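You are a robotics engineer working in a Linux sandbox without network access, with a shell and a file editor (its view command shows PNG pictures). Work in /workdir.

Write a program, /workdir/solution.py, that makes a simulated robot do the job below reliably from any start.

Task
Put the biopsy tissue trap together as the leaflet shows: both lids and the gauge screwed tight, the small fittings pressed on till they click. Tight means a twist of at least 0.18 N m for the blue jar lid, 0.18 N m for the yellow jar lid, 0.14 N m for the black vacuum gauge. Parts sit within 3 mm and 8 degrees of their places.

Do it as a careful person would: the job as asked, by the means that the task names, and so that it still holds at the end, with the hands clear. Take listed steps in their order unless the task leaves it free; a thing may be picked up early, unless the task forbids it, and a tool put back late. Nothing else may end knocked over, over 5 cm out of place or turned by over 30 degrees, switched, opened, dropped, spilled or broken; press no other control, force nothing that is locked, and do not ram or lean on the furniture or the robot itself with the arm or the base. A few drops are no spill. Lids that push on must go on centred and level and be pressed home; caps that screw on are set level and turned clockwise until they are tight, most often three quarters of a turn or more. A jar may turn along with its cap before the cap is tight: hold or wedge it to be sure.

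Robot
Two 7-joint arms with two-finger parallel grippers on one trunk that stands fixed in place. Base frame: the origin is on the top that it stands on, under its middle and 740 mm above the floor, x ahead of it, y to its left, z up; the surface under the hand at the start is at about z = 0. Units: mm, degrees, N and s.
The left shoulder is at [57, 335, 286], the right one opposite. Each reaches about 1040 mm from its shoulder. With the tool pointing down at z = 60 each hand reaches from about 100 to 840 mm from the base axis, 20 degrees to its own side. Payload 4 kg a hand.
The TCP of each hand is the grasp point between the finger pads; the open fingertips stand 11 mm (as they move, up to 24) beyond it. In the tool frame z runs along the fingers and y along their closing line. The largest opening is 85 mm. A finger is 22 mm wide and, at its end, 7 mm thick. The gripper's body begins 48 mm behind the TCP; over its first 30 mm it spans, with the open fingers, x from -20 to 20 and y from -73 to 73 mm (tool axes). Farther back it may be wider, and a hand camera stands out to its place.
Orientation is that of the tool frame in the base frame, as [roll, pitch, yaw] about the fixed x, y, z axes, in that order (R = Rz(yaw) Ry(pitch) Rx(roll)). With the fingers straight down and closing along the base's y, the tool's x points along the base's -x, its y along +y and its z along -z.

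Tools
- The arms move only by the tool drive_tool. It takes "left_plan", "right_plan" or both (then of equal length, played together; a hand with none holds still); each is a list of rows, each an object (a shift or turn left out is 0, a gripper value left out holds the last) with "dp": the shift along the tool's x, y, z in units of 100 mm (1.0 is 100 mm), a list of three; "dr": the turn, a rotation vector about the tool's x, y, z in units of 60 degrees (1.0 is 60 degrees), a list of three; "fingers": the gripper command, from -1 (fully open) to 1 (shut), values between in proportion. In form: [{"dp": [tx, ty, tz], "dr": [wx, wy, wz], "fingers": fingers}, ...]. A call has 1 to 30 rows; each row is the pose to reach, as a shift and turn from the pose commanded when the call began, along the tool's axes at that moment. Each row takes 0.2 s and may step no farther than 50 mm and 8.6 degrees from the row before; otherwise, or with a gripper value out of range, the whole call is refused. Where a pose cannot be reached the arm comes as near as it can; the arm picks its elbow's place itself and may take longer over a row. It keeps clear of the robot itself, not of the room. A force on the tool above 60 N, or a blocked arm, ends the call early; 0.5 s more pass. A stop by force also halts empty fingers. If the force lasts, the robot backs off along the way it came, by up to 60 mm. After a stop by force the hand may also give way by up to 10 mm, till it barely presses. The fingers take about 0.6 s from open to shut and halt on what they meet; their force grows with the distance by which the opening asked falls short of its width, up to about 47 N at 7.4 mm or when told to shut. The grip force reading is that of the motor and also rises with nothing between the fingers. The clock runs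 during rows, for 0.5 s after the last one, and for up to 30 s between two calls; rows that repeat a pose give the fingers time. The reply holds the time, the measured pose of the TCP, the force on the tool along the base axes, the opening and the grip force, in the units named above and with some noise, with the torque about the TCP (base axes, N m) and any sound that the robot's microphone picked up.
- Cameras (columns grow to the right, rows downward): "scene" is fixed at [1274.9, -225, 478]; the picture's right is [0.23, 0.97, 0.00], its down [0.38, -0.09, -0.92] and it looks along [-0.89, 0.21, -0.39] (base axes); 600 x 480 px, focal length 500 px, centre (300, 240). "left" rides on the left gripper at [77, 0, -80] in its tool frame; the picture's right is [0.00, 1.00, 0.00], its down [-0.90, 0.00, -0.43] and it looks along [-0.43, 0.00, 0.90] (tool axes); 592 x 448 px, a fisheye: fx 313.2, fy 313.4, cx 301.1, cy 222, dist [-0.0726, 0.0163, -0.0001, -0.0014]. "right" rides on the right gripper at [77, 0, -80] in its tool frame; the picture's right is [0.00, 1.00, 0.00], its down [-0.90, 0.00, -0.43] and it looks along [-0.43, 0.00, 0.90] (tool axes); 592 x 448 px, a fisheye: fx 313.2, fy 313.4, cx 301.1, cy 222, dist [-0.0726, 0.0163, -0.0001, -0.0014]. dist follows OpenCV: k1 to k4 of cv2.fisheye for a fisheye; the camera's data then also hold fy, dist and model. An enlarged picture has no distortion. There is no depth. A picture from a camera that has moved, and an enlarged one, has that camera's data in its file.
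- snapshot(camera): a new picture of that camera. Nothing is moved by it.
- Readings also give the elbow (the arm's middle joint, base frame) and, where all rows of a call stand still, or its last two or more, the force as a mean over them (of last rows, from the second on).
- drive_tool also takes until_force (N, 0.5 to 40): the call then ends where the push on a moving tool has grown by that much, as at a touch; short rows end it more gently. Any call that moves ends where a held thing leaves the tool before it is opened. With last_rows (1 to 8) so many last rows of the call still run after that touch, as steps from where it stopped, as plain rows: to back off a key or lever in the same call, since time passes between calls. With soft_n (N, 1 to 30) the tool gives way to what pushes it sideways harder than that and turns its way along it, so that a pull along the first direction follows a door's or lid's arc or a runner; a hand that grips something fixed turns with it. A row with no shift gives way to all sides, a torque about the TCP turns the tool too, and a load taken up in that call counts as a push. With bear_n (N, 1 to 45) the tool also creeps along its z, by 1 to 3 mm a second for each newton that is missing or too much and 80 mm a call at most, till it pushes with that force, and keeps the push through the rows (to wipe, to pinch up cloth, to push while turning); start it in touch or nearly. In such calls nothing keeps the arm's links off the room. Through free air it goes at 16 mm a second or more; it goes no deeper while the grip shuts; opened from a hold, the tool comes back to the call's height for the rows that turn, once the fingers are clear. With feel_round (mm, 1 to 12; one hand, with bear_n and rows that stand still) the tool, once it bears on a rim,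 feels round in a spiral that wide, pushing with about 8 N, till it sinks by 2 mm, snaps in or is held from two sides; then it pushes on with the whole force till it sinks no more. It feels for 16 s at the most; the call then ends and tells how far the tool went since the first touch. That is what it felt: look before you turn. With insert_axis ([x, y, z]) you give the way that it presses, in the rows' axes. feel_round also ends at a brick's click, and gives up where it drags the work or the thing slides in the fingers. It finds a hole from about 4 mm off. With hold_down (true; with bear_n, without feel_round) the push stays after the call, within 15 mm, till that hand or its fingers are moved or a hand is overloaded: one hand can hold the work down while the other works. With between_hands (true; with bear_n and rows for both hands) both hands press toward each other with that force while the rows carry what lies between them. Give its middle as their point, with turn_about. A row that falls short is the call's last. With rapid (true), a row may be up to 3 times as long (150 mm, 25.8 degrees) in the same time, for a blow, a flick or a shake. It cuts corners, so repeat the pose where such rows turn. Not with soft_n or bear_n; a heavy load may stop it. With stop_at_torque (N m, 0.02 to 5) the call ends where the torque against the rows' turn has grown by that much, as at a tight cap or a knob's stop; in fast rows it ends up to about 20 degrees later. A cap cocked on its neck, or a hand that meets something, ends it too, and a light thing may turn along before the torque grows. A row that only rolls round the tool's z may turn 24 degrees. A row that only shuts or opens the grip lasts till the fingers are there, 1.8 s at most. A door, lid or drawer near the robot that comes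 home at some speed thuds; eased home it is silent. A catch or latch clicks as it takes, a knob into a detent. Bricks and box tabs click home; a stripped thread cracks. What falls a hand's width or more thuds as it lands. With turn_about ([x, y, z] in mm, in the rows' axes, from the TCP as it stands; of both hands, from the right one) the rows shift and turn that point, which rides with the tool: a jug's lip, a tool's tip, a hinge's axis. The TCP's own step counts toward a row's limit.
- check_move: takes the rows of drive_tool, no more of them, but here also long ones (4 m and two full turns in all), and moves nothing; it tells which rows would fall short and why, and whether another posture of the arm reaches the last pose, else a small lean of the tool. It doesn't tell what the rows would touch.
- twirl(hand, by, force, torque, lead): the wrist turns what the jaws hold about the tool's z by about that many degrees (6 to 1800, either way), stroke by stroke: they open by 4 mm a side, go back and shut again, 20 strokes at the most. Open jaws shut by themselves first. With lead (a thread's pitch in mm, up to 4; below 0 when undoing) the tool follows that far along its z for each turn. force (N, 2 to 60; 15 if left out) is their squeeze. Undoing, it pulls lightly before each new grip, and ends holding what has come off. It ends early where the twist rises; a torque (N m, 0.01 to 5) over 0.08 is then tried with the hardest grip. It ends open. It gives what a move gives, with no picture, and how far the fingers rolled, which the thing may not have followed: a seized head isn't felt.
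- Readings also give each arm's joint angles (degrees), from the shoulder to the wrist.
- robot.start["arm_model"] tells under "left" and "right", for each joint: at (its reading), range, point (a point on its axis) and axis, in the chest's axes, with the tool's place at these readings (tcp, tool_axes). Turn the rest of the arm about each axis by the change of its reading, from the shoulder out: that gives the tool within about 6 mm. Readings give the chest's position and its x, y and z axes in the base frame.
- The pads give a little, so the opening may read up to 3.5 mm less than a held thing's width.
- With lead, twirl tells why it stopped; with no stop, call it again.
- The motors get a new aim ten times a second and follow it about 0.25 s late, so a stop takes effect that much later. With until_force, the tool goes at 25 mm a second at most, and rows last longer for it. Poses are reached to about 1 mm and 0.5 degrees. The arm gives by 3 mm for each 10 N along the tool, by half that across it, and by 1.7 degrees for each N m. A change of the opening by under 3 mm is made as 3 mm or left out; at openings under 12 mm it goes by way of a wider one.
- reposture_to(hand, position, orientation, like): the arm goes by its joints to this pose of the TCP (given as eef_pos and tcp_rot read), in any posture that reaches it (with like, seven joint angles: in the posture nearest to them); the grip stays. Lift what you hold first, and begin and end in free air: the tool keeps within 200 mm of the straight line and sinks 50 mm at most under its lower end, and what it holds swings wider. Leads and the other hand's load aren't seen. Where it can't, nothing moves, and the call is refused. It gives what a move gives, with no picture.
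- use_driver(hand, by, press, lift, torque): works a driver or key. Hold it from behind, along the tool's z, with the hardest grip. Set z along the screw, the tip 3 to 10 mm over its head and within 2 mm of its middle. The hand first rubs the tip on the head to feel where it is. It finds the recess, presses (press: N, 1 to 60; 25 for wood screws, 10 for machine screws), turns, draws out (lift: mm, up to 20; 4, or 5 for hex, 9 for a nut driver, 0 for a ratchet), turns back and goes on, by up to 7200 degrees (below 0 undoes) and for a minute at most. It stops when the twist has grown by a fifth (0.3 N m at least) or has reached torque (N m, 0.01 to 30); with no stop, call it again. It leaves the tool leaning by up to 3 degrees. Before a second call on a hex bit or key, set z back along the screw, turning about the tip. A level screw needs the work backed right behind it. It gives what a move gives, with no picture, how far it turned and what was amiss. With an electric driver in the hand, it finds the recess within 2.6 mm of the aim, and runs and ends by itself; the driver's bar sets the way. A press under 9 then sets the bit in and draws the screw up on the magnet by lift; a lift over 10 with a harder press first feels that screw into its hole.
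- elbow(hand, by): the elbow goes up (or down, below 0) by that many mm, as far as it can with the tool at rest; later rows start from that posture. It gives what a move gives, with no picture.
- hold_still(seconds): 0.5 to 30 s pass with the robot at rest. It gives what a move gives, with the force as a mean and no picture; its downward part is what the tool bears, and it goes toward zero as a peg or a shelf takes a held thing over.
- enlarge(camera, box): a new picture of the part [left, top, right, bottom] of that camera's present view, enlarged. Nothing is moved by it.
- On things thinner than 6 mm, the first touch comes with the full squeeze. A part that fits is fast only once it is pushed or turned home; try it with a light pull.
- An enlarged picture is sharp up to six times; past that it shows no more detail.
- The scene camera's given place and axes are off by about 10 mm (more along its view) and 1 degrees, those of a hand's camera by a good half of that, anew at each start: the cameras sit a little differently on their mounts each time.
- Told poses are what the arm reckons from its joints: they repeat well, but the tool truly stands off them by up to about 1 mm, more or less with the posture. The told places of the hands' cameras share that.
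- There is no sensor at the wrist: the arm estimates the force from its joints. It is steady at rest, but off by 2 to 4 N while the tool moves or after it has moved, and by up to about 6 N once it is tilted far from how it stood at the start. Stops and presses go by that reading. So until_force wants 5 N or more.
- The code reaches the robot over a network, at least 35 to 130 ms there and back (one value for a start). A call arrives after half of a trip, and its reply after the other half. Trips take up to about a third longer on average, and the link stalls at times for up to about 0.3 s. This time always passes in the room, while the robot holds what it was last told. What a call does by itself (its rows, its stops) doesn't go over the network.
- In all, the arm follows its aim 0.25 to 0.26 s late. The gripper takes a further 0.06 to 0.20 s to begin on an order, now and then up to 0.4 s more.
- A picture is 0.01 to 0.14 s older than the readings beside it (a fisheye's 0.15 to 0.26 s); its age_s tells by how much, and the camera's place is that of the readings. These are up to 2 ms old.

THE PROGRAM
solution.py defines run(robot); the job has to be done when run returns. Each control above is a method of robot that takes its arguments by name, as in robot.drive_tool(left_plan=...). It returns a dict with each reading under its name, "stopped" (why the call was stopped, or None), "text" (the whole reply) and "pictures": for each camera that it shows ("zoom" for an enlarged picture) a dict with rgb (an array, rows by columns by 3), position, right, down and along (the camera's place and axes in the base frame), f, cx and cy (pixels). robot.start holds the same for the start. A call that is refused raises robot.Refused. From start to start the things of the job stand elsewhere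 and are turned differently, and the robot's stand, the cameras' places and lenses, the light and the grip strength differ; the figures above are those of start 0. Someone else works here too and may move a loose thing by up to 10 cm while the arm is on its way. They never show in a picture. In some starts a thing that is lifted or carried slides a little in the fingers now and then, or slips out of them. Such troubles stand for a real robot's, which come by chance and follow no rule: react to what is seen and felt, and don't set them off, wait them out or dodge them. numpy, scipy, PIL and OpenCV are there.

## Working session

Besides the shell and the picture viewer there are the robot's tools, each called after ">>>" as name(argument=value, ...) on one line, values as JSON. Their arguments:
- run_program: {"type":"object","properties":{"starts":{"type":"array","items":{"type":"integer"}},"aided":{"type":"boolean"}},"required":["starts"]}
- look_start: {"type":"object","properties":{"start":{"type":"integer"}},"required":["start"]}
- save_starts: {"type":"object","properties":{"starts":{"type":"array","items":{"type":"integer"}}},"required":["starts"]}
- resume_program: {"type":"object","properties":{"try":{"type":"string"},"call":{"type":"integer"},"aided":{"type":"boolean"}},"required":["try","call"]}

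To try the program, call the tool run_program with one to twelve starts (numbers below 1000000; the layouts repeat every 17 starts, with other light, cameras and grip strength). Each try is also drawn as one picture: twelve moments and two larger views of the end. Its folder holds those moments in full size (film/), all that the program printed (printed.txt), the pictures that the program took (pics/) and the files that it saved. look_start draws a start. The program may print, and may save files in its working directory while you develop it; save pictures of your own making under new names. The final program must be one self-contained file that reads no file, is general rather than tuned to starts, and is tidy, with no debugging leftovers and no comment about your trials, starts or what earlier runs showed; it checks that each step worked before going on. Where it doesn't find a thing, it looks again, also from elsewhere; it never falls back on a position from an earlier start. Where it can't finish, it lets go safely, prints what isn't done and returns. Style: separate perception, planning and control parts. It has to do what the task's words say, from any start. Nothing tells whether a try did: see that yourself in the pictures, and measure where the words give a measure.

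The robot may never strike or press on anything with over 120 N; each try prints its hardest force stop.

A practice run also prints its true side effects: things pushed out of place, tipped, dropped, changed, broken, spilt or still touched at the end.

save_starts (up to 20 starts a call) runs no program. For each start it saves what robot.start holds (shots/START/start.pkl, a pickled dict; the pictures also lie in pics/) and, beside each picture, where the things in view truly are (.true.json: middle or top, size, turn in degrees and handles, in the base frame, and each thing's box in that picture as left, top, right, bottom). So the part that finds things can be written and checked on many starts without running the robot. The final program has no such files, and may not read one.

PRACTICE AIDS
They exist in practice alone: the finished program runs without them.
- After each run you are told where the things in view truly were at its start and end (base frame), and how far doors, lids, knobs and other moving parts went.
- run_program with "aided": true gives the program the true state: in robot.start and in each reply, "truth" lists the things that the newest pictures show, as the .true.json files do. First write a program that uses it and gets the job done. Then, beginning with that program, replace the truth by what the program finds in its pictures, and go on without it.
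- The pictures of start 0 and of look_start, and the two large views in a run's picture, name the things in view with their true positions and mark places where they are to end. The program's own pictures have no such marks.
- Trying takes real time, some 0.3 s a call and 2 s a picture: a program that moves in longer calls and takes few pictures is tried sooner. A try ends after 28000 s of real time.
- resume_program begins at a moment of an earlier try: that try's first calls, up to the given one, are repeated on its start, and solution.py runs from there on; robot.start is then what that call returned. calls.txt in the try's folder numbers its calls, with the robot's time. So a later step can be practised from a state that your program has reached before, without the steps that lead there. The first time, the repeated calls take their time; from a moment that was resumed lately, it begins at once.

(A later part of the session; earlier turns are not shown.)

```bash
cd /workdir && ls && wc -l src/*.py && cat build.sh && cat src/f_job.py
```

```text
__pycache__
build.sh
dev
pics
runs
shots
solution.py
src
start0
   244 src/a_geometry.py
   172 src/b_models.py
   591 src/c_perception.py
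   417 src/d_planning.py
   191 src/e_control.py
   408 src/f_job.py
   125 src/z_debug.py
  2148 total
#!/bin/sh
# build.sh [debug]
cd /workdir; cat src/[a-y]_*.py > solution.py
[ -n "$1" ] && cat src/z_$1.py >> solution.py
python3 -m py_compile solution.py && wc -l solution.py


# ======================================================================================
# The job
# ======================================================================================

ATTEMPTS = 7
STATIONS = [(420, 400), (740, 200), (580, 150), (390, 150), (200, 170)]  # of the left camera
MORE_STATIONS = [(660, 330), (680, 50), (480, 260), (300, 300), (300, 60)]
# Bright colours are read first, so that the plain and the clear parts have few places left.
READING_ORDER = sorted(PARTS.values(), key=lambda part: (
    not part.colour, part.colour == "grey", part.name not in ("float cage", "vacuum gauge"),
    -part.shape.radius))


class Job:
    """Mounts the parts one after the other, with one hand at work and the other one parked."""

    def __init__(self, robot):
        self.link, self.scene = Link(robot), Scene()
        self.arms = {LEFT: Arm(self.link, "left", LEFT), RIGHT: Arm(self.link, "right", RIGHT)}
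        self.arm = self.arms[LEFT]  # the one at work
        self.last_seen = {}         # name: where a part that has gone missing was last

    # ---------------------------------------------------------------- moving about

    def planner(self):
        return Planner(self.scene, load=self.arm.load)

    def travel(self, goal, opening=None):
        arm = self.arm
        widest = max(arm.opening, opening or 0)
        arm.move(self.planner().route(arm.side, arm.aim, goal, widest), opening=opening)
        arm.lift_elbow()

    def park(self):
        self.travel(station(self.arm.side, *STATIONS[0]))

    def use(self, side):
        if side != self.arm.side:
            self.park()
            self.arm = self.arms[side]

    def view(self, point, yaw=None, opening=None, **options):
        """Takes the working hand's camera to where it looks at a point."""
        yaw = self.arm.yaw if yaw is None else yaw
        pose = self.planner().viewpoint(self.arm.side, point, yaw, opening or self.arm.opening,
                                        **options)
        if pose is None:
            raise Trouble(f"the {self.arm.name} hand has no view of {np.round(point)}")
        self.travel(pose, opening)

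    def take_stations(self):
        for arm in self.arms.values():
            arm.move([arm.aim.raised(380 - arm.aim.p[2])])
        for side, arm in self.arms.items():
            arm.reposture(station(side, *STATIONS[0]))

    # ---------------------------------------------------------------- getting an overview

    def overview(self, stations):
        """Pictures of the whole table, by the side of the hand that took them."""
        views = {}
        for side in (self.arm.side, -self.arm.side):
            self.use(side)
            views[side] = []
            for x, y in stations:
                self.travel(station(side, x, y), OPEN)
                views[side] += self.arm.panorama(self.scene.screens())
        return views

    def survey(self):
        """Finds the stand, trains both cameras on it, and then finds all the rest."""
        views = {LEFT: [], RIGHT: []}
        for stations in (STATIONS, MORE_STATIONS):
            for side, pictures in self.overview(stations).items():
                views[side] += pictures
                self.arms[side].camera.balance(sharp(views[side]))
            score, stand = max((find_stand(sharp(pictures)) for pictures in views.values()),
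                               key=lambda result: result[0])
            if score > SURE:
                break
        else:
            raise Trouble("the stand was not found")
        self.scene.stand, pictures = stand, views[LEFT] + views[RIGHT]
        for side, arm in self.arms.items():
            calibrate(arm.camera, sharp(views[side]), stand, 0.01)
        self.scene.read_furniture(pictures)
        for side in (self.arm.side, -self.arm.side):
            self.use(side)
            self.train_camera(sharp(views[side]))
        self.scene.read_furniture(pictures)
        for part in READING_ORDER:
            self.scene.read_part(part, sharp(pictures))
        if len(self.scene.loose) < len(PARTS):
            self.search_table(MORE_STATIONS)

    def train_camera(self, pictures):
        """Looks at the stand from several sides to learn how the camera sits on its hand."""
        middle = self.scene.stand @ (0, 0, 15)
        ahead = bearing(middle - shoulder(self.arm.side))
        for twist, distance in ((110, 240), (55, 330), (0, 240), (-55, 330), (-110, 240)):
            self.view(middle, ahead + twist, distance=distance, slant=14, spread_by=40)
            pictures.append(self.arm.zoom(self.scene.stand @ STAND.points, 25, self.scene.screens()))
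        self.scene.stand = calibrate(self.arm.camera, pictures, self.scene.stand, 20)

    def search_table(self, stations):
        """Looks all over the table for the parts whose place is not known."""
        pictures = sharp(sum(self.overview(stations).values(), []))
        for part in READING_ORDER:
            if part.name not in self.scene.loose and part.name not in self.scene.mounted:
                self.scene.read_part(part, pictures)

    def search(self, part):
        """Looks for a missing part around its last place and, failing that, all over."""
        near = self.last_seen.get(part.name)
        if near is not None:
            pictures = []
            for twist in (50, -50):
                ahead = bearing(near - shoulder(self.arm.side))
                self.view(near * [1, 1, 0], ahead + twist, OPEN, distance=370, slant=14)
                pictures += sharp(self.arm.panorama(self.scene.screens()))
            self.scene.read_part(part, pictures, near)
        for stations in (STATIONS, MORE_STATIONS):
            if part.name not in self.scene.loose:
                self.search_table(stations)
        if part.name not in self.scene.loose:
            raise Trouble(f"the {part.name} was not found")

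    # ---------------------------------------------------------------- fetching a part

    def missing(self, part, near):
        """Notes that a part is not where it was thought to be; gives the trouble to raise."""
        self.scene.loose.pop(part.name, None)
        self.scene.mounted.pop(part.name, None)
        self.last_seen[part.name] = near
        return Trouble(f"the {part.name} is not in its place")

    def look_at(self, part, anew):
        """Corrects a loose part's pose from where the hand is; `anew` tries all of its rests."""
        pose = self.scene.loose[part.name]
        picture = self.arm.zoom(pose @ part.shape.points, 22, self.scene.screens())
        if not self.scene.check_part(part, picture, anew):
            raise self.missing(part, pose.p)

    def fetch(self, part):
        """Takes a part upright into a hand; one that has toppled is stood up first."""
        for _ in range(4):
            if part.name not in self.scene.loose:
                self.search(part)
            grip = plan_pick(self.scene, part, self.arm.side)
            self.use(grip.side)
            self.view(self.scene.loose[part.name] @ part.core, yaw_and_lean(grip.pose)[0],
                      grip.opening)
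            self.look_at(part, anew=True)
            self.scene.check_around(self.scene.loose[part.name].p,
                                    self.arm.snapshot(self.scene.screens()))
            grip = plan_pick(self.scene, part, self.arm.side)
            self.use(grip.side)
            self.take(part, grip)
            if grip.then is None:
                return
            self.put_down(grip.then)
        raise Trouble(f"the {part.name} does not stay upright")

    def take(self, part, grip):
        arm, before = self.arm, self.scene.loose[part.name]
        rise = hover_height(part, before, grip.pose)
        self.travel(backed(grip.pose, rise), grip.opening)
        self.look_at(part, anew=False)
        pose = self.scene.loose[part.name]
        tool = grip.pose.shifted((pose @ part.core) - (before @ part.core))
        arm.move([backed(tool, rise)])
        if arm.feel(tool, 10, 5.0):
            raise Trouble(f"the fingers met something on their way to the {part.name}")
        arm.centre(tool, 0.8)
        arm.grip(part, grip.width)
        held = arm.pose.inverse @ pose
        arm.part, arm.held = part, held.shifted((held @ part.core) * [0, -1, 0])
        del self.scene.loose[part.name]
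        self.last_seen[part.name] = pose.p
        arm.move([arm.aim.raised(25)], 12)

    def put_down(self, rest):
        """Sets the held part down in a free place, tilted as in `rest`."""
        arm, part = self.arm, self.arm.part
        option = plan_put_down(self.scene, part, arm.side, arm.held, rest)
        if option is None:
            raise Trouble(f"there is no room to put the {part.name} down")
        self.travel(option.pose.raised(30))
        self.measure_hold(arm.zoom(arm.pose @ arm.load, 12))
        tool = option.then @ arm.held.inverse
        arm.move([tool.raised(5)], 12)
        arm.feel(tool.raised(-1.5), 6, 2.0)
        self.scene.loose[part.name] = option.then
        arm.release(option.opening)
        arm.move([backed(arm.aim, hover_height(part, option.then, tool))], 15)

    # ---------------------------------------------------------------- mounting it

    def measure_hold(self, picture):
        """Corrects the pose of the held part in the hand, and screens it off in the picture."""
        arm = self.arm
        score, pose = find_held(arm.part, arm.pose, arm.held, picture)
        if score > LIKELY:
            arm.held = arm.pose.inverse @ pose
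        picture.screens.append((arm.part.shape, arm.pose @ arm.held))

    def locate_trap(self, pictures):
        """Corrects the pose of the stand; if it has been moved, it is looked for."""
        if self.scene.check_stand(pictures):
            return
        self.view(self.scene.stand.p, distance=370, slant=14)
        self.scene.check_stand([self.arm.snapshot(self.scene.screens())], reach=120)
        raise Trouble("the stand is not in its place")

    def mount(self, part):
        """Sets the held part onto its place and lets go of it."""
        arm = self.arm
        option = plan_seat(self.scene, part, arm.side, arm.held)
        if option is None:
            self.put_down(Pose(p=arm.pose.p))
            raise Trouble(f"the {part.name} can't be mounted from this grip")
        spin = (self.scene.stand.inverse @ option.then).R
        for attempt in range(3):
            self.travel(plan_lookout(self.scene, part, arm.held, option))
            mouth = self.scene.stand @ (*part.seat[:2], part.entry)
            close = arm.zoom(np.vstack([arm.pose @ arm.load, mouth]), 30, self.scene.screens())
            wide = arm.snapshot(self.scene.screens())
            self.measure_hold(close)
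            wide.screens.append(close.screens[-1])
            self.locate_trap([close, wide])
            seat = self.scene.seat_for(part, spin, close)
            if self.insert(part, seat, feel_round=attempt > 0):
                self.scene.mounted[part.name] = self.scene.stand.inverse @ seat.raised(part.travel)
                arm.release(option.opening)
                arm.move([arm.aim.raised(hover_height(part, option.then, option.pose))], 20)
                return
        self.put_down(Pose(p=arm.pose.p))
        raise Trouble(f"the {part.name} did not go onto its place")

    def insert(self, part, seat, feel_round):
        """Lowers the held part toward its seat; True if it has gone past the rim or pin."""
        arm = self.arm

        def tool(height):
            return seat.raised(height - part.seat[2]) @ arm.held.inverse

        def height():
            return (arm.pose @ arm.held).p[2] - seat.p[2] + part.seat[2]

        self.travel(tool(part.entry + 14))
        arm.centre(tool(part.entry + 3))
        engaged = max(part.entry - 3, part.lowest + 3.5)
        arm.feel(tool(part.lowest - 1.5), 7)
        if height() > engaged and feel_round:
            arm.feel_round(10, 4)
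        if height() > engaged:
            arm.move([arm.aim.raised(part.entry + 8 - height())], 10)
            return False
        if height() > part.lowest + 2.5:
            arm.feel(arm.aim.raised(part.lowest - height()), 12)
        return True

    def inspect(self, part, travel=0.0):
        """Looks whether a part sits in its place, at most `travel` above it; gives its pose."""
        pose = self.scene.stand @ self.scene.mounted[part.name]
        self.view(pose @ (0, 0, part.shape.height), distance=170)
        close = self.arm.zoom(pose @ part.shape.points, 35, self.scene.screens())
        self.locate_trap([close, self.arm.snapshot(self.scene.screens())])
        score, pose = self.scene.find_mounted(part, close)
        if score < LIKELY:
            raise self.missing(part, self.scene.stand @ part.seat)
        miss = self.scene.stand.inverse @ pose.p - part.seat
        if norm(miss[:2]) > 4.5 or miss[2] > travel + 4.2 or pose.tilt > 8:
            del self.scene.mounted[part.name]
            self.scene.loose[part.name] = pose
            raise Trouble(f"the {part.name} sits askew")
        level = self.scene.mounted[part.name]
        self.scene.mounted[part.name] = Pose(level.R, np.r_[np.add(part.seat, miss)[:2], level.p[2]])
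        return self.scene.stand @ self.scene.mounted[part.name]

    # ---------------------------------------------------------------- fastening it

    def press_home(self, part, pose, mark):
        """Pushes a fitting with the shut fingertips till it has clicked since that mark."""
        if self.link.clicked_since(mark):
            return
        arm, top = self.arm, pose @ (0, 0, part.shape.height)
        tool = plan_push(self.scene, part, arm.side, top, arm.yaw)
        self.travel(tool.raised(25), 0)
        arm.centre(tool.raised(5), 0.6)
        if not arm.feel(tool.raised(-5), 6, 2.0):
            raise self.missing(part, top)
        for force in (15, 25, 35, 45):
            if not self.link.clicked_since(mark):
                arm.bear(force, more=10)
        if not self.link.clicked_since(mark):
            arm.feel(arm.aim.raised(-8), 11, 1.0)
        arm.follow([arm.aim.raised(45)], 15)
        if not self.link.clicked_since(mark):
            raise Trouble(f"the {part.name} has not clicked")

    def stroke(self, part, start, angle, push, stride, **options):
        """Grips a cap, turns it clockwise under a push, lets go and turns the hand back."""
        arm = self.arm
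        arm.move([start])
        arm.grip(part, part.width)
        arm.bear(push, 5)
        went, stopped = arm.roll(angle, stride, bear_n=push, **options)
        arm.bear(2)
        arm.release(part.width + CAP_PLAY)
        arm.roll(-went, 22)
        return went, stopped

    def screw_tight(self, part, pose):
        """Turns a lid or the gauge to the end of its thread."""
        arm, opening, whole = self.arm, part.width + CAP_PLAY, 360 * part.turns
        sunk = ((self.scene.stand @ part.seat) - pose.p) * UP
        point = pose @ (0, 0, part.tips + fingertips(part.width)) + sunk
        (first, reach), turned = plan_stroke(self.scene, part, arm.side), 0.0
        if reach < 25:
            raise Trouble(f"there is no room to turn the {part.name}")

        def start():
            return tool_pose(point, first).raised(part.travel * max(1 - turned / whole, 0))

        self.travel(start().raised(part.shape.height + 8), opening)
        arm.move([start()], 12)
        if part.carriers:
            # The jar would turn along; bearing down on the lid wedges it against the stand.
            while turned < whole - 5:
                turned += self.stroke(part, start(), min(reach, whole - turned), 24, 15)[0]
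            for _ in range(3):
                self.stroke(part, start(), min(reach, 45), 42, 8)
        else:
            stalls = 0
            while stalls < 2:
                if turned > 1.6 * whole:
                    raise Trouble(f"the {part.name} does not get tight")
                free = whole - 50 - turned
                angle, stride = (free, 9) if free > 20 and not stalls else (80, 3)
                went, stopped = self.stroke(part, start(), min(reach, angle), 10, stride,
                                            stop_at_torque=0.4)
                turned, stalls = turned + went, (stalls + 1) * (stopped and went < 12)
        arm.move([arm.aim.raised(part.shape.height + 10)], 15)
        self.scene.mounted[part.name] = self.scene.mounted[part.name].shifted(sunk)

    # ---------------------------------------------------------------- the whole job

    def complete(self, part):
        """Mounts and fastens a part, trying again after trouble; True if that has worked."""
        mark = len(self.link.sounds)
        for _ in range(ATTEMPTS):
            try:
                if part.name not in self.scene.mounted:
                    if self.arm.part is None:
                        self.fetch(part)
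                    mark = len(self.link.sounds)
                    self.mount(part)
                if part.joint == "screw":
                    self.use(max((self.arm.side, -self.arm.side), key=lambda side: min(
                        plan_stroke(self.scene, part, side)[1], 80)))
                pose = self.inspect(part, part.travel)
                if part.joint == "press":
                    self.press_home(part, pose, mark)
                if part.joint == "screw":
                    self.screw_tight(part, pose)
                    self.inspect(part)
                return True
            except Trouble as trouble:
                print(f"Trying again: {trouble}.")
                self.recover(trouble)
        return False

    def recover(self, trouble):
        """Brings the working hand back into free air after trouble."""
        arm = self.arm
        if isinstance(trouble, Slipped):
            self.missing(arm.part, (arm.pose @ arm.held).p)
            arm.part = arm.held = None
        if arm.part is None and arm.reading("finger_force") > 10 and arm.opening > 3:
            arm.release(min(arm.opening + 12, OPEN))
        arm.aim = arm.pose
        if arm.pose.p[2] < 200:
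            arm.follow([backed(arm.aim, 40), backed(arm.aim, 40).raised(160 - arm.pose.p[2])], 20)

    def run(self):
        """Does the job; gives the names of the parts that are left undone."""
        undone = list(PARTS)
        try:
            self.take_stations()
            self.survey()
            for part in PARTS.values():
                if not self.complete(part):
                    break
                undone.remove(part.name)
            if self.arm.part:
                self.put_down(Pose(p=self.arm.pose.p))
            self.park()
        except Trouble as trouble:
            print(f"Giving up: {trouble}.")
        return undone


def run(robot):
    undone = Job(robot).run()
    print(f"Not done: {', '.join(undone)}." if undone else "The trap is put together.")
```

```bash
cd /workdir && cat src/d_planning.py
```

```text
# ======================================================================================
# Planning
# ======================================================================================

UPPER_ARM, FOREARM, HAND = 420.8, 314.3, 309.5
CAMERA_AT = np.array([77.0, 0.0, -80.0])
LEFT, RIGHT = 1, -1
OPEN = 85.0
CAP_PLAY = 12.0  # how much wider than a cap the fingers open between two strokes


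def shoulder(side):
    return SHOULDER * [1, side, 1]


def tool_pose(point, yaw, pitch=0.0, roll=0.0):
    """The tool pointing down with its camera toward `yaw`; a positive pitch lifts the camera."""
    return Pose(turn(z=yaw) @ np.diag([1.0, -1, -1]) @ turn(y=pitch) @ turn(x=roll), point)


def station(side, x, y):
    """The pose from which a hand's camera looks down on a place; y counts toward its own side."""
    axes = tool_pose((0, 0, 0), 0, 10)
    return axes.shifted(np.array([x, side * y, 470.0]) - axes @ CAMERA_AT)


def yaw_and_lean(pose):
    """Splits the tool's orientation into a yaw and a following lean about a level axis."""
    axis = np.cross(UP, -pose.axis)
    lean = unit(axis) * np.degrees(np.arctan2(norm(axis), -pose.axis[2]))
    return bearing((turn(*-lean) @ pose.R)[:, 0]), lean


def fingertips(opening):
    """How far the fingertips stand beyond the TCP."""
    return np.sqrt(57.15 ** 2 - (opening / 2 - 5.5) ** 2) - 32.9


def finger_blocks(opening):
    half, tip = opening / 2, fingertips(opening)
    return [block for side in (-1, 1) for block in (
        Block((-12, 12), (side * (half - 0.5), side * (half + 15)), (tip - 38, tip + 1)),
        Block((-20, 20), (side * half, side * (half + 33)), (tip - 60, tip - 37)))]


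def hand_spheres(opening):
    """Spheres (x, y, z, radius) in the tool's frame that make up the hand, and its fingers."""
    half, tip = opening / 2, fingertips(opening)
    fingers = [(9, half + 2, tip - 2, 2), (9, half + 5, tip - 2, 2), (3, half + 3.5, tip - 3.5, 3.5),
               (7.5, half + 4.5, tip - 7, 4), (9.5, half + 4, tip - 15, 2), (9.5, half + 4, tip - 27, 2)]
    fingers += [(4.5, half + 7, tip - back, 7.2) for back in (13, 22, 31)]
    links = [(6, half + 10, tip - 42, 9), (6, half + 25, tip - 51, 9), (12, half + 4, tip - 48, 8),
             (12, half / 2 + 7, -62, 9), (0, max(half + 28, 46), -56, 13), (0, 56, -76, 17),
             (0, 22, -82, 26)]
    body = [(0, 0, -112, 42), (0, 0, -145, 46), (0, 0, -185, 47), (0, 0, -225, 47),
            (0, 0, -265, 48), (0, 0, -HAND, 55), (82, 0, -92, 22), (55, 0, -110, 15),
            (-47, 0, -83, 18), (-47, 0, -104, 18), (62, 26, -146, 29), (62, -26, -146, 29)]
    mirrors = lattice([-1, 1], [-1, 1], [1], [1])[:, None]
    return (np.vstack([np.unique((links * mirrors).reshape(-1, 4), axis=0), body]),
            (fingers * mirrors).reshape(-1, 4))


def posture(side, pose):
    """The joint angles that reach a pose with the elbow up, and the elbow's place."""
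    reach = pose.p - HAND * pose.axis - shoulder(side)
    cosine = (reach @ reach - UPPER_ARM ** 2 - FOREARM ** 2) / (2 * UPPER_ARM * FOREARM)
    bend = np.arccos(np.clip(cosine, -1, 1))
    lift = (np.arctan2(norm(reach[:2]), reach[2])
            - np.arctan2(FOREARM * np.sin(bend), UPPER_ARM + FOREARM * np.cos(bend)))
    swing, (lift, bend) = turn(z=bearing(reach)), np.degrees([lift, bend])
    wrist = (swing @ turn(y=lift + bend)).T @ pose.R @ np.diag([-1.0, -1, 1])
    joints = [-side * bearing(reach), lift, 0.0, bend, side * bearing(wrist[:, 2]),
              np.degrees(np.arccos(np.clip(wrist[2, 2], -1, 1))), side * bearing(wrist[2] * [-1, 1, 1])]
    return np.array(joints), shoulder(side) + UPPER_ARM * (swing @ turn(y=lift))[:, 2]


def strain(side, pose):
    """Zero for a comfortable pose, more near the joints' ends, infinite beyond reach."""
    _, _, _, bend, twist, flex, roll = np.abs(posture(side, pose)[0])
    excess = np.array([(40 - bend) / 20, (bend - 125) / 17, (twist - 80) / 60, (35 - flex) / 23,
                       (flex - 100) / 13, (roll - 100) / 45])
    return np.inf if excess.max() > 1 else 6 * np.sum(np.maximum(excess, 0) ** 2)


@dataclass
class Option:
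    """A pose that one hand could take, with its opening and what speaks against it."""

    side: int
    pose: Pose
    opening: float
    cost: float = 0.0
    then: Pose = None   # the pose that the part in the fingers is to be left in
    width: float = 0.0  # of what the fingers shut on


class Planner:
    """Chooses poses and routes that keep a hand, and what it holds, off the known things."""

    ROOMY = 22.0

    def __init__(self, scene, without=(), load=None):
        self.scene, self.tree = scene, cKDTree(scene.points(without), balanced_tree=False)
        load = np.zeros((0, 3)) if load is None else load[::max(1, len(load) // 70)]
        self.load = np.c_[load, np.zeros(len(load))]

    def clearance(self, side, poses, opening, grazing=False):
        """Per pose, the smallest gap; when `grazing`, the fingers may come near the table."""
        body, fingers = hand_spheres(opening)
        spheres = np.vstack([body, fingers, self.load])
        radii = np.r_[np.full(4, 50.0), spheres[:, 3]]
        centres = np.array([np.vstack([
            np.linspace(posture(side, pose)[1], pose.p - HAND * pose.axis, 6)[1:-1],
            pose @ spheres[:, :3]]) for pose in poses])
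        gaps = np.empty(centres.shape[:2])
        for group in (radii < 10, radii >= 10):
            gaps[:, group] = self.tree.query(
                centres[:, group], distance_upper_bound=radii[group].max() + self.ROOMY)[0]
        counted = slice(4 + len(body) if grazing else None)
        gaps[:, counted] = np.minimum(gaps[:, counted], centres[:, counted, 2] - TRAY_FLOOR)
        return np.minimum((gaps - radii).min(1), self.ROOMY)

    def choose(self, options, least=2.5, approach=(), accept=lambda option: True):
        """The best option that is in reach and clear, as are its poses `approach` farther back."""
        ranked = [(option.cost + strain(option.side, option.pose), option) for option in options]
        best, best_cost = None, np.inf
        for cost, option in sorted(ranked, key=lambda entry: entry[0]):
            if cost + 45 / self.ROOMY >= best_cost:
                break
            poses = [option.pose] + [backed(option.pose, way) for way in approach]
            gap = self.clearance(option.side, poses, option.opening, grazing=True).min()
            if (gap >= least and cost + 45 / gap < best_cost
                    and strain(option.side, poses[-1]) < np.inf and accept(option)):
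                best, best_cost = option, cost + 45 / gap
        return best

    def route(self, side, start, goal, opening):
        """Poses from start to goal that pass low over whatever is in the way."""
        best = self._over_things(side, arc(side, start, goal), opening)
        if best[0] < 0.7:
            inner = min(start.p, goal.p, key=lambda point: norm(point[:2]))
            hub = inner + 130 * heading(np.clip(bearing(inner), -45, 45))
            stops = [start, Pose(start.R, hub), Pose(goal.R, hub), goal]
            path = [pose for a, b in zip(stops, stops[1:]) for pose in arc(side, a, b)]
            best = max(best, self._over_things(side, path, opening), key=lambda entry: entry[0])
        return best[1]

    def _over_things(self, side, path, opening):
        """Lifts a path where needed; gives the share of the wanted gap that it keeps, and it."""
        steps = [norm(b.p - a.p) + norm(turn_of(a.R.T @ b.R)) for a, b in zip(path, path[1:])]
        way = np.r_[0, np.cumsum(steps)]
        first, last = np.maximum(self.clearance(side, [path[0], path[-1]], opening), 4) - 0.5
        wanted = np.minimum(np.minimum(first + 0.3 * way, last + 0.3 * (way[-1] - way)),
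                            self.ROOMY - 0.5)
        lifts = np.zeros(len(path))
        for k, pose in enumerate(path[1:-1], 1):
            widest = -np.inf
            for lift in np.arange(0, 400 - pose.p[2], 12):
                if lift and posture(side, pose.raised(lift))[0][3] < 15:
                    break
                gap = self.clearance(side, [pose.raised(lift)], opening)[0]
                if gap > widest + 1 or gap >= wanted[k]:
                    widest, lifts[k] = gap, lift
                if gap >= wanted[k]:
                    break
        heights = np.array([pose.p[2] for pose in path]) + lifts
        slope = np.maximum(np.abs(way - way[:, None]) - 30, 0)
        heights = (heights - 0.9 * slope).max(1)
        lifted = [pose.raised(height - pose.p[2]) for pose, height in zip(path, heights)]
        kept = (self.clearance(side, lifted, opening) / wanted).min()
        return kept, [lifted[0]] + lifted + [lifted[-1], path[-1]]

    def viewpoint(self, side, point, yaw, opening, distance=190.0, slant=6.0, spread_by=180):
        """A pose, with about that yaw, from which the hand's camera looks at a point."""
        options = []
        for twist, farther, off, pitch in lattice(np.arange(-spread_by, spread_by + 1, 20),
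                                                  [0, 50, 120], [slant, slant + 17], [0, -15, 15]):
            axes = tool_pose((0, 0, 0), yaw + twist, pitch)
            aim = CAMERA_AT + (distance + farther) * turn(y=-off)[:, 2]
            cost = abs(twist) / 25 + farther / 25 + (off - slant) / 8 + abs(pitch) / 6
            options.append(Option(side, axes.shifted(point - axes @ aim), opening, cost))
        screens = self.scene.screens() + [(block, Pose()) for block in TRUNK_SCREENS]
        probes = point + lattice([-12, 12], [-12, 12], [0])

        def in_sight(option):
            eye = option.pose @ CAMERA_AT
            return not any(solid.blocks(pose.inverse @ probes, pose.inverse @ eye).any()
                           for solid, pose in screens)

        best = self.choose(options, 12, accept=in_sight)
        return best and best.pose

    def free_places(self, near, room=42.0):
        """Places on the table or a tray with room around them, the nearest first."""
        cells = ~Plan.grown(~self.scene.table, room + 20)
        places = Plan.cells.reshape(*Plan.size, 2)[::6, ::6][cells[::6, ::6]]
        places = np.c_[places, [self.scene.floor(place) for place in places]]
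        places = places[self.tree.query(places + 8 * UP)[0] > room]
        places = places[Plan.at(self.scene.open_cells(), places)]
        return places[np.argsort(norm(places - near))]


def backed(pose, way):
    """The pose that the tool comes from: back along its axis and, if it leans, higher."""
    return pose.shifted(way * unit(UP - pose.axis))


def arc(side, start, goal):
    """Poses from start to goal on a curve about the shoulder, never across the wrist's end."""
    def polar(pose):
        radial = pose.p - shoulder(side)
        yaw, lean = yaw_and_lean(pose)
        return np.r_[bearing(radial), norm(radial[:2]), pose.p[2], wrap(yaw - bearing(radial)), lean]

    first, last = polar(start), polar(goal)
    change = np.abs(last - first)
    count = int(np.ceil(max(norm(goal.p - start.p) / 25, (change[3] + norm(change[4:])) / 12, 1)))
    poses = []
    for swing, radius, height, twist, *lean in np.linspace(first, last, count + 1):
        point = shoulder(side) * [1, 1, 0] + radius * heading(swing) + height * UP
        poses.append(tool_pose(point, swing + twist).turned(turn(*lean), point))
    return poses


def gripping(point, axes, width, overhang):
    """The tool, turned as `axes`, with its fingertips `overhang` beyond a point between them."""
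    return Pose(axes.R, point + (overhang - fingertips(width)) * axes.axis)


def above(pose, openings, point, normal):
    """The pose, moved along a plane's normal just so far that the fingertips clear the plane."""
    corners = pose @ np.vstack([lattice([-11, 11], [-half - 7, half + 7], [fingertips(2 * half)])
                                for half in np.divide(openings, 2)])
    return pose.shifted(max(0.0, 1.6 - ((corners - point) @ normal).min()) * normal)


def openings(width):
    """Openings with which to come at something, each with its cost."""
    return [(min(width + 20, OPEN), 0.0), (width + 13, 1.5), (width + 8, 5.0)]


def grips(tool, width, cost, then=None):
    """The options of either hand to take something in that pose."""
    return [Option(side, tool, opening, cost + extra, then, width)
            for side in (LEFT, RIGHT) for opening, extra in openings(width)]


def upright_grips(part, pose):
    """Ways to take a standing part from above."""
    if part.round:
        for yaw, pitch in lattice(np.arange(0, 360, 10), [0, -10, 10, -20, 20]):
            axes = tool_pose(pose.p, yaw, pitch)
            tool = gripping(pose @ (0, 0, part.tips + 5), axes, part.width, 5)
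            yield from grips(above(tool, [part.width], pose.p, UP), part.width, abs(pitch) / 1.5)
        return
    leans = [0, -10, 10, -20, 20, -30, 30]
    for flip, along, pitch, roll in lattice([-90, 90], [0, -14, 14], leans, leans):
        axes = tool_pose(pose.p, flip, pitch, roll)
        tool = gripping(np.array([0, along, part.waist]), axes, part.width, part.waist - part.tips)
        yield from grips(pose @ tool, part.width, abs(along) / 3 + np.hypot(pitch, roll) / 3)


def righting_grips(part, pose, floor):
    """Ways to take a toppled part and turn it as near upright as one move can.

    The hand slants toward the part's top, so that it slants the other way afterwards.
    """
    angle = pose.tilt - min(rest.tilt for rest in part.rests if pose.tilt - rest.tilt < 105)
    for toward in range(0, 360, 20) if abs(pose.axis[2]) > 0.98 else [bearing(pose.axis)]:
        righted = pose.turned(turn(*angle * heading(toward - 90)), pose.p)
        for slant, flipped, along in lattice(np.arange(max(angle - 58, 0), 59, 3), [0, 1], [0, 4]):
            axes = tool_pose(pose.p, toward + 180 * flipped, slant if flipped else -slant)
            tool = gripping(pose @ (0, 0, part.waist + along), axes, part.width, 7)
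            tool = above(tool, [part.width], floor * UP, UP)
            if righted.tilt < 20:
                tool = above(tool, [part.width], pose.p, pose.axis)
            yield from grips(tool, part.width, max(slant, angle - slant) / 8 + along / 2, righted)


def freeing_grips(part, pose, floor):
    """Ways to lift a toppled part out of a tight spot as it lies: across it, or by its ends."""
    toward, length = bearing(pose.axis), part.shape.height
    across = [(flip, pitch, roll, pose @ (0, 0, part.waist + along), part.width, abs(along) / 2)
              for flip, pitch, roll, along in lattice(
                  [0, 180], np.arange(-24, 37, 12), [0, -7, 7, -14, 14], [0, 4, -5, -10])]
    by_ends = [(flip, pitch, 0, pose @ (0, 0, length / 2) + aside * heading(toward + 90), length,
                4 + abs(aside) / 2)
               for flip, pitch, aside in lattice([-90, 90], np.arange(-24, 37, 12), [0, -5, 5])]
    if length > 50 or abs(pose.axis[2]) > 0.2:
        by_ends = []
    for flip, pitch, roll, point, width, cost in across + by_ends:
        tool = gripping(point, tool_pose(point, toward + flip, pitch, roll), width, 7)
        for option in grips(tool, width, cost + abs(pitch) / 6 + abs(roll) / 2, pose):
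            option.pose = above(tool, [width, option.opening], floor * UP, UP)
            if option.pose.p[2] - tool.p[2] < 5:
                yield option


def hover_height(part, pose, tool):
    """How far the tool has to back off for its fingertips to be well above a part."""
    lowest = min((tool @ (side, 0, fingertips(part.width)))[2] for side in (-11, 11))
    rise = (pose @ part.shape.points)[:, 2].max() + 14 - lowest
    return max(rise / unit(UP - tool.axis)[2], 25.0)


def coaxial(part):
    """The names of the things right under a part on the trap, which the fingers come close to."""
    stacked = [name for name, other in PARTS.items() if other.seat[:2] == part.seat[:2]]
    return ["stand", *stacked, *part.carriers]


def plan_pick(scene, part, side_at_work):
    """How to take a loose part so that it can then be mounted, or else be put down better."""
    pose = scene.loose[part.name]
    floor, planner = scene.floor(pose @ part.core), Planner(scene, [part.name])
    if pose.tilt < 20:
        kinds = [list(upright_grips(part, pose))]
    else:
        kinds = [list(righting_grips(part, pose, floor)), list(freeing_grips(part, pose, floor))]

    def useful(option):
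        held = option.pose.inverse @ pose
        if option.then is None:
            return plan_seat(scene, part, option.side, held) is not None
        return plan_put_down(scene, part, option.side, held, option.then) is not None

    for options in kinds:
        for option in options:
            option.cost += option.side != side_at_work
    for least in (3.0, 0.2):
        for options in kinds:
            best = planner.choose(options, least, approach=(12, 28, 50), accept=useful)
            if best:
                return best
    raise Trouble(f"there is no way to take the {part.name}")


def plan_put_down(scene, part, side, held, rest):
    """How to set a held part down, tilted as `rest` is, in a free place not far from there."""
    def next_grip(pose):
        axes = tool_pose(pose.p, bearing(pose.axis), -40 * (pose.tilt > 20))
        return gripping(pose @ part.core, axes, part.width, 0)

    def handy(option):
        tool = next_grip(option.then)
        return option.then.tilt < 20 or (strain(side, tool) < 3 and planner.clearance(
            side, [tool], option.opening, grazing=True)[0] > 8)

    planner, tried = Planner(scene, [part.name]), []
    opening = min(np.ptp((held @ part.shape.points)[:, 1]) + 16, OPEN)
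    near = 0.7 * rest.p + 0.3 * (shoulder(side) + 430 * heading(-15 * side))
    for place in planner.free_places(near):
        if len(tried) < 30 and all(norm(place - other) > 70 for other in tried):
            tried.append(place)
            poses = [set_down(part, pose, place) for pose in spun(rest, place, range(0, 360, 20))]
            options = [Option(side, pose @ held.inverse, opening, 0.0, pose)
                       for pose in poses]
            options = [option for option in options if strain(side, option.pose) < 4]
            best = planner.choose(options, approach=(20, 50), accept=handy)
            if best:
                return best
    return None


def plan_seat(scene, part, side, held):
    """How to hold a part where it is let go of on the trap; None if there is no way."""
    poses = [scene.stand @ Pose(turn(z=spin), (*part.seat[:2], part.lowest))
             for spin in (range(0, 360, 10) if part.round else (90, 270))]
    options = [Option(side, pose @ held.inverse, opening, cost, pose)
               for pose in poses for opening, cost in openings(part.width)]
    return Planner(scene, coaxial(part)).choose(options, approach=(20, 45))


def plan_lookout(scene, part, held, option):
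    """A pose a little short of an option, from which the camera sees past the held part."""
    load, lift = held @ part.shape.points, part.entry - part.lowest
    planner = Planner(scene, load=load)
    mouth = option.then.raised(lift) @ part.shape.points[part.shape.points[:, 2] < 1.5][::5]
    in_the_way = np.vstack([load, hand_spheres(part.width)[1][:, :3]])
    best = []
    for rise, back, aside in lattice([28, 42, 60, 85], [0, 15, 30, 45, 60], [0, -25, 25]):
        tool = option.pose.raised(lift + rise).shifted(option.pose.R @ [-back, aside, 0] * [1, 1, 0])
        rays = unit(tool.inverse @ mouth - CAMERA_AT)
        hidden = (norm(np.cross((in_the_way - CAMERA_AT)[:, None], rays)).min(0) < 3).mean()
        tight = max(10 - planner.clearance(option.side, [tool], part.width)[0], 0)
        best.append((rise + back + 1.5 * abs(aside) + 150 * hidden + 40 * tight, tool))
    return min(best, key=lambda entry: entry[0])[1]


def plan_stroke(scene, part, side):
    """The yaw at which a hand best starts to turn a cap, and how far it can turn it at once."""
    point = scene.stand @ part.seat + (part.tips + fingertips(part.width) - 4) * UP
    yaws = bearing(point - shoulder(side)) + np.arange(135, -136, -5)
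    poses = [tool_pose(point, yaw) for yaw in yaws]
    gaps = Planner(scene, coaxial(part)).clearance(side, poses, part.width + CAP_PLAY, grazing=True)
    free = (gaps > 3.5) & np.isfinite([strain(side, pose) for pose in poses])
    edges = np.flatnonzero(np.diff(np.r_[False, free, False])).reshape(-1, 2)
    first, after = max(edges, key=lambda run: run[1] - run[0], default=(0, 1))
    return yaws[first], yaws[first] - yaws[after - 1]


def plan_push(scene, part, side, top, yaw):
    """The pose, with about that yaw, in which the shut fingertips touch the top of a fitting."""
    options = [Option(side, tool_pose(top + fingertips(0) * UP, yaw + twist), 0, abs(twist) / 60)
               for twist in range(-180, 180, 10)]
    best = Planner(scene, coaxial(part)).choose(options, approach=(20, 45))
    if best is None:
        raise Trouble(f"there is no room to press the {part.name}")
    return best.pose


def set_down(part, pose, place):
    """The part, turned as in that pose, resting with its core over a place."""
    lowest = (pose @ part.shape.points)[:, 2].min()
    return pose.shifted(place - np.r_[(pose @ part.core)[:2], lowest])
```

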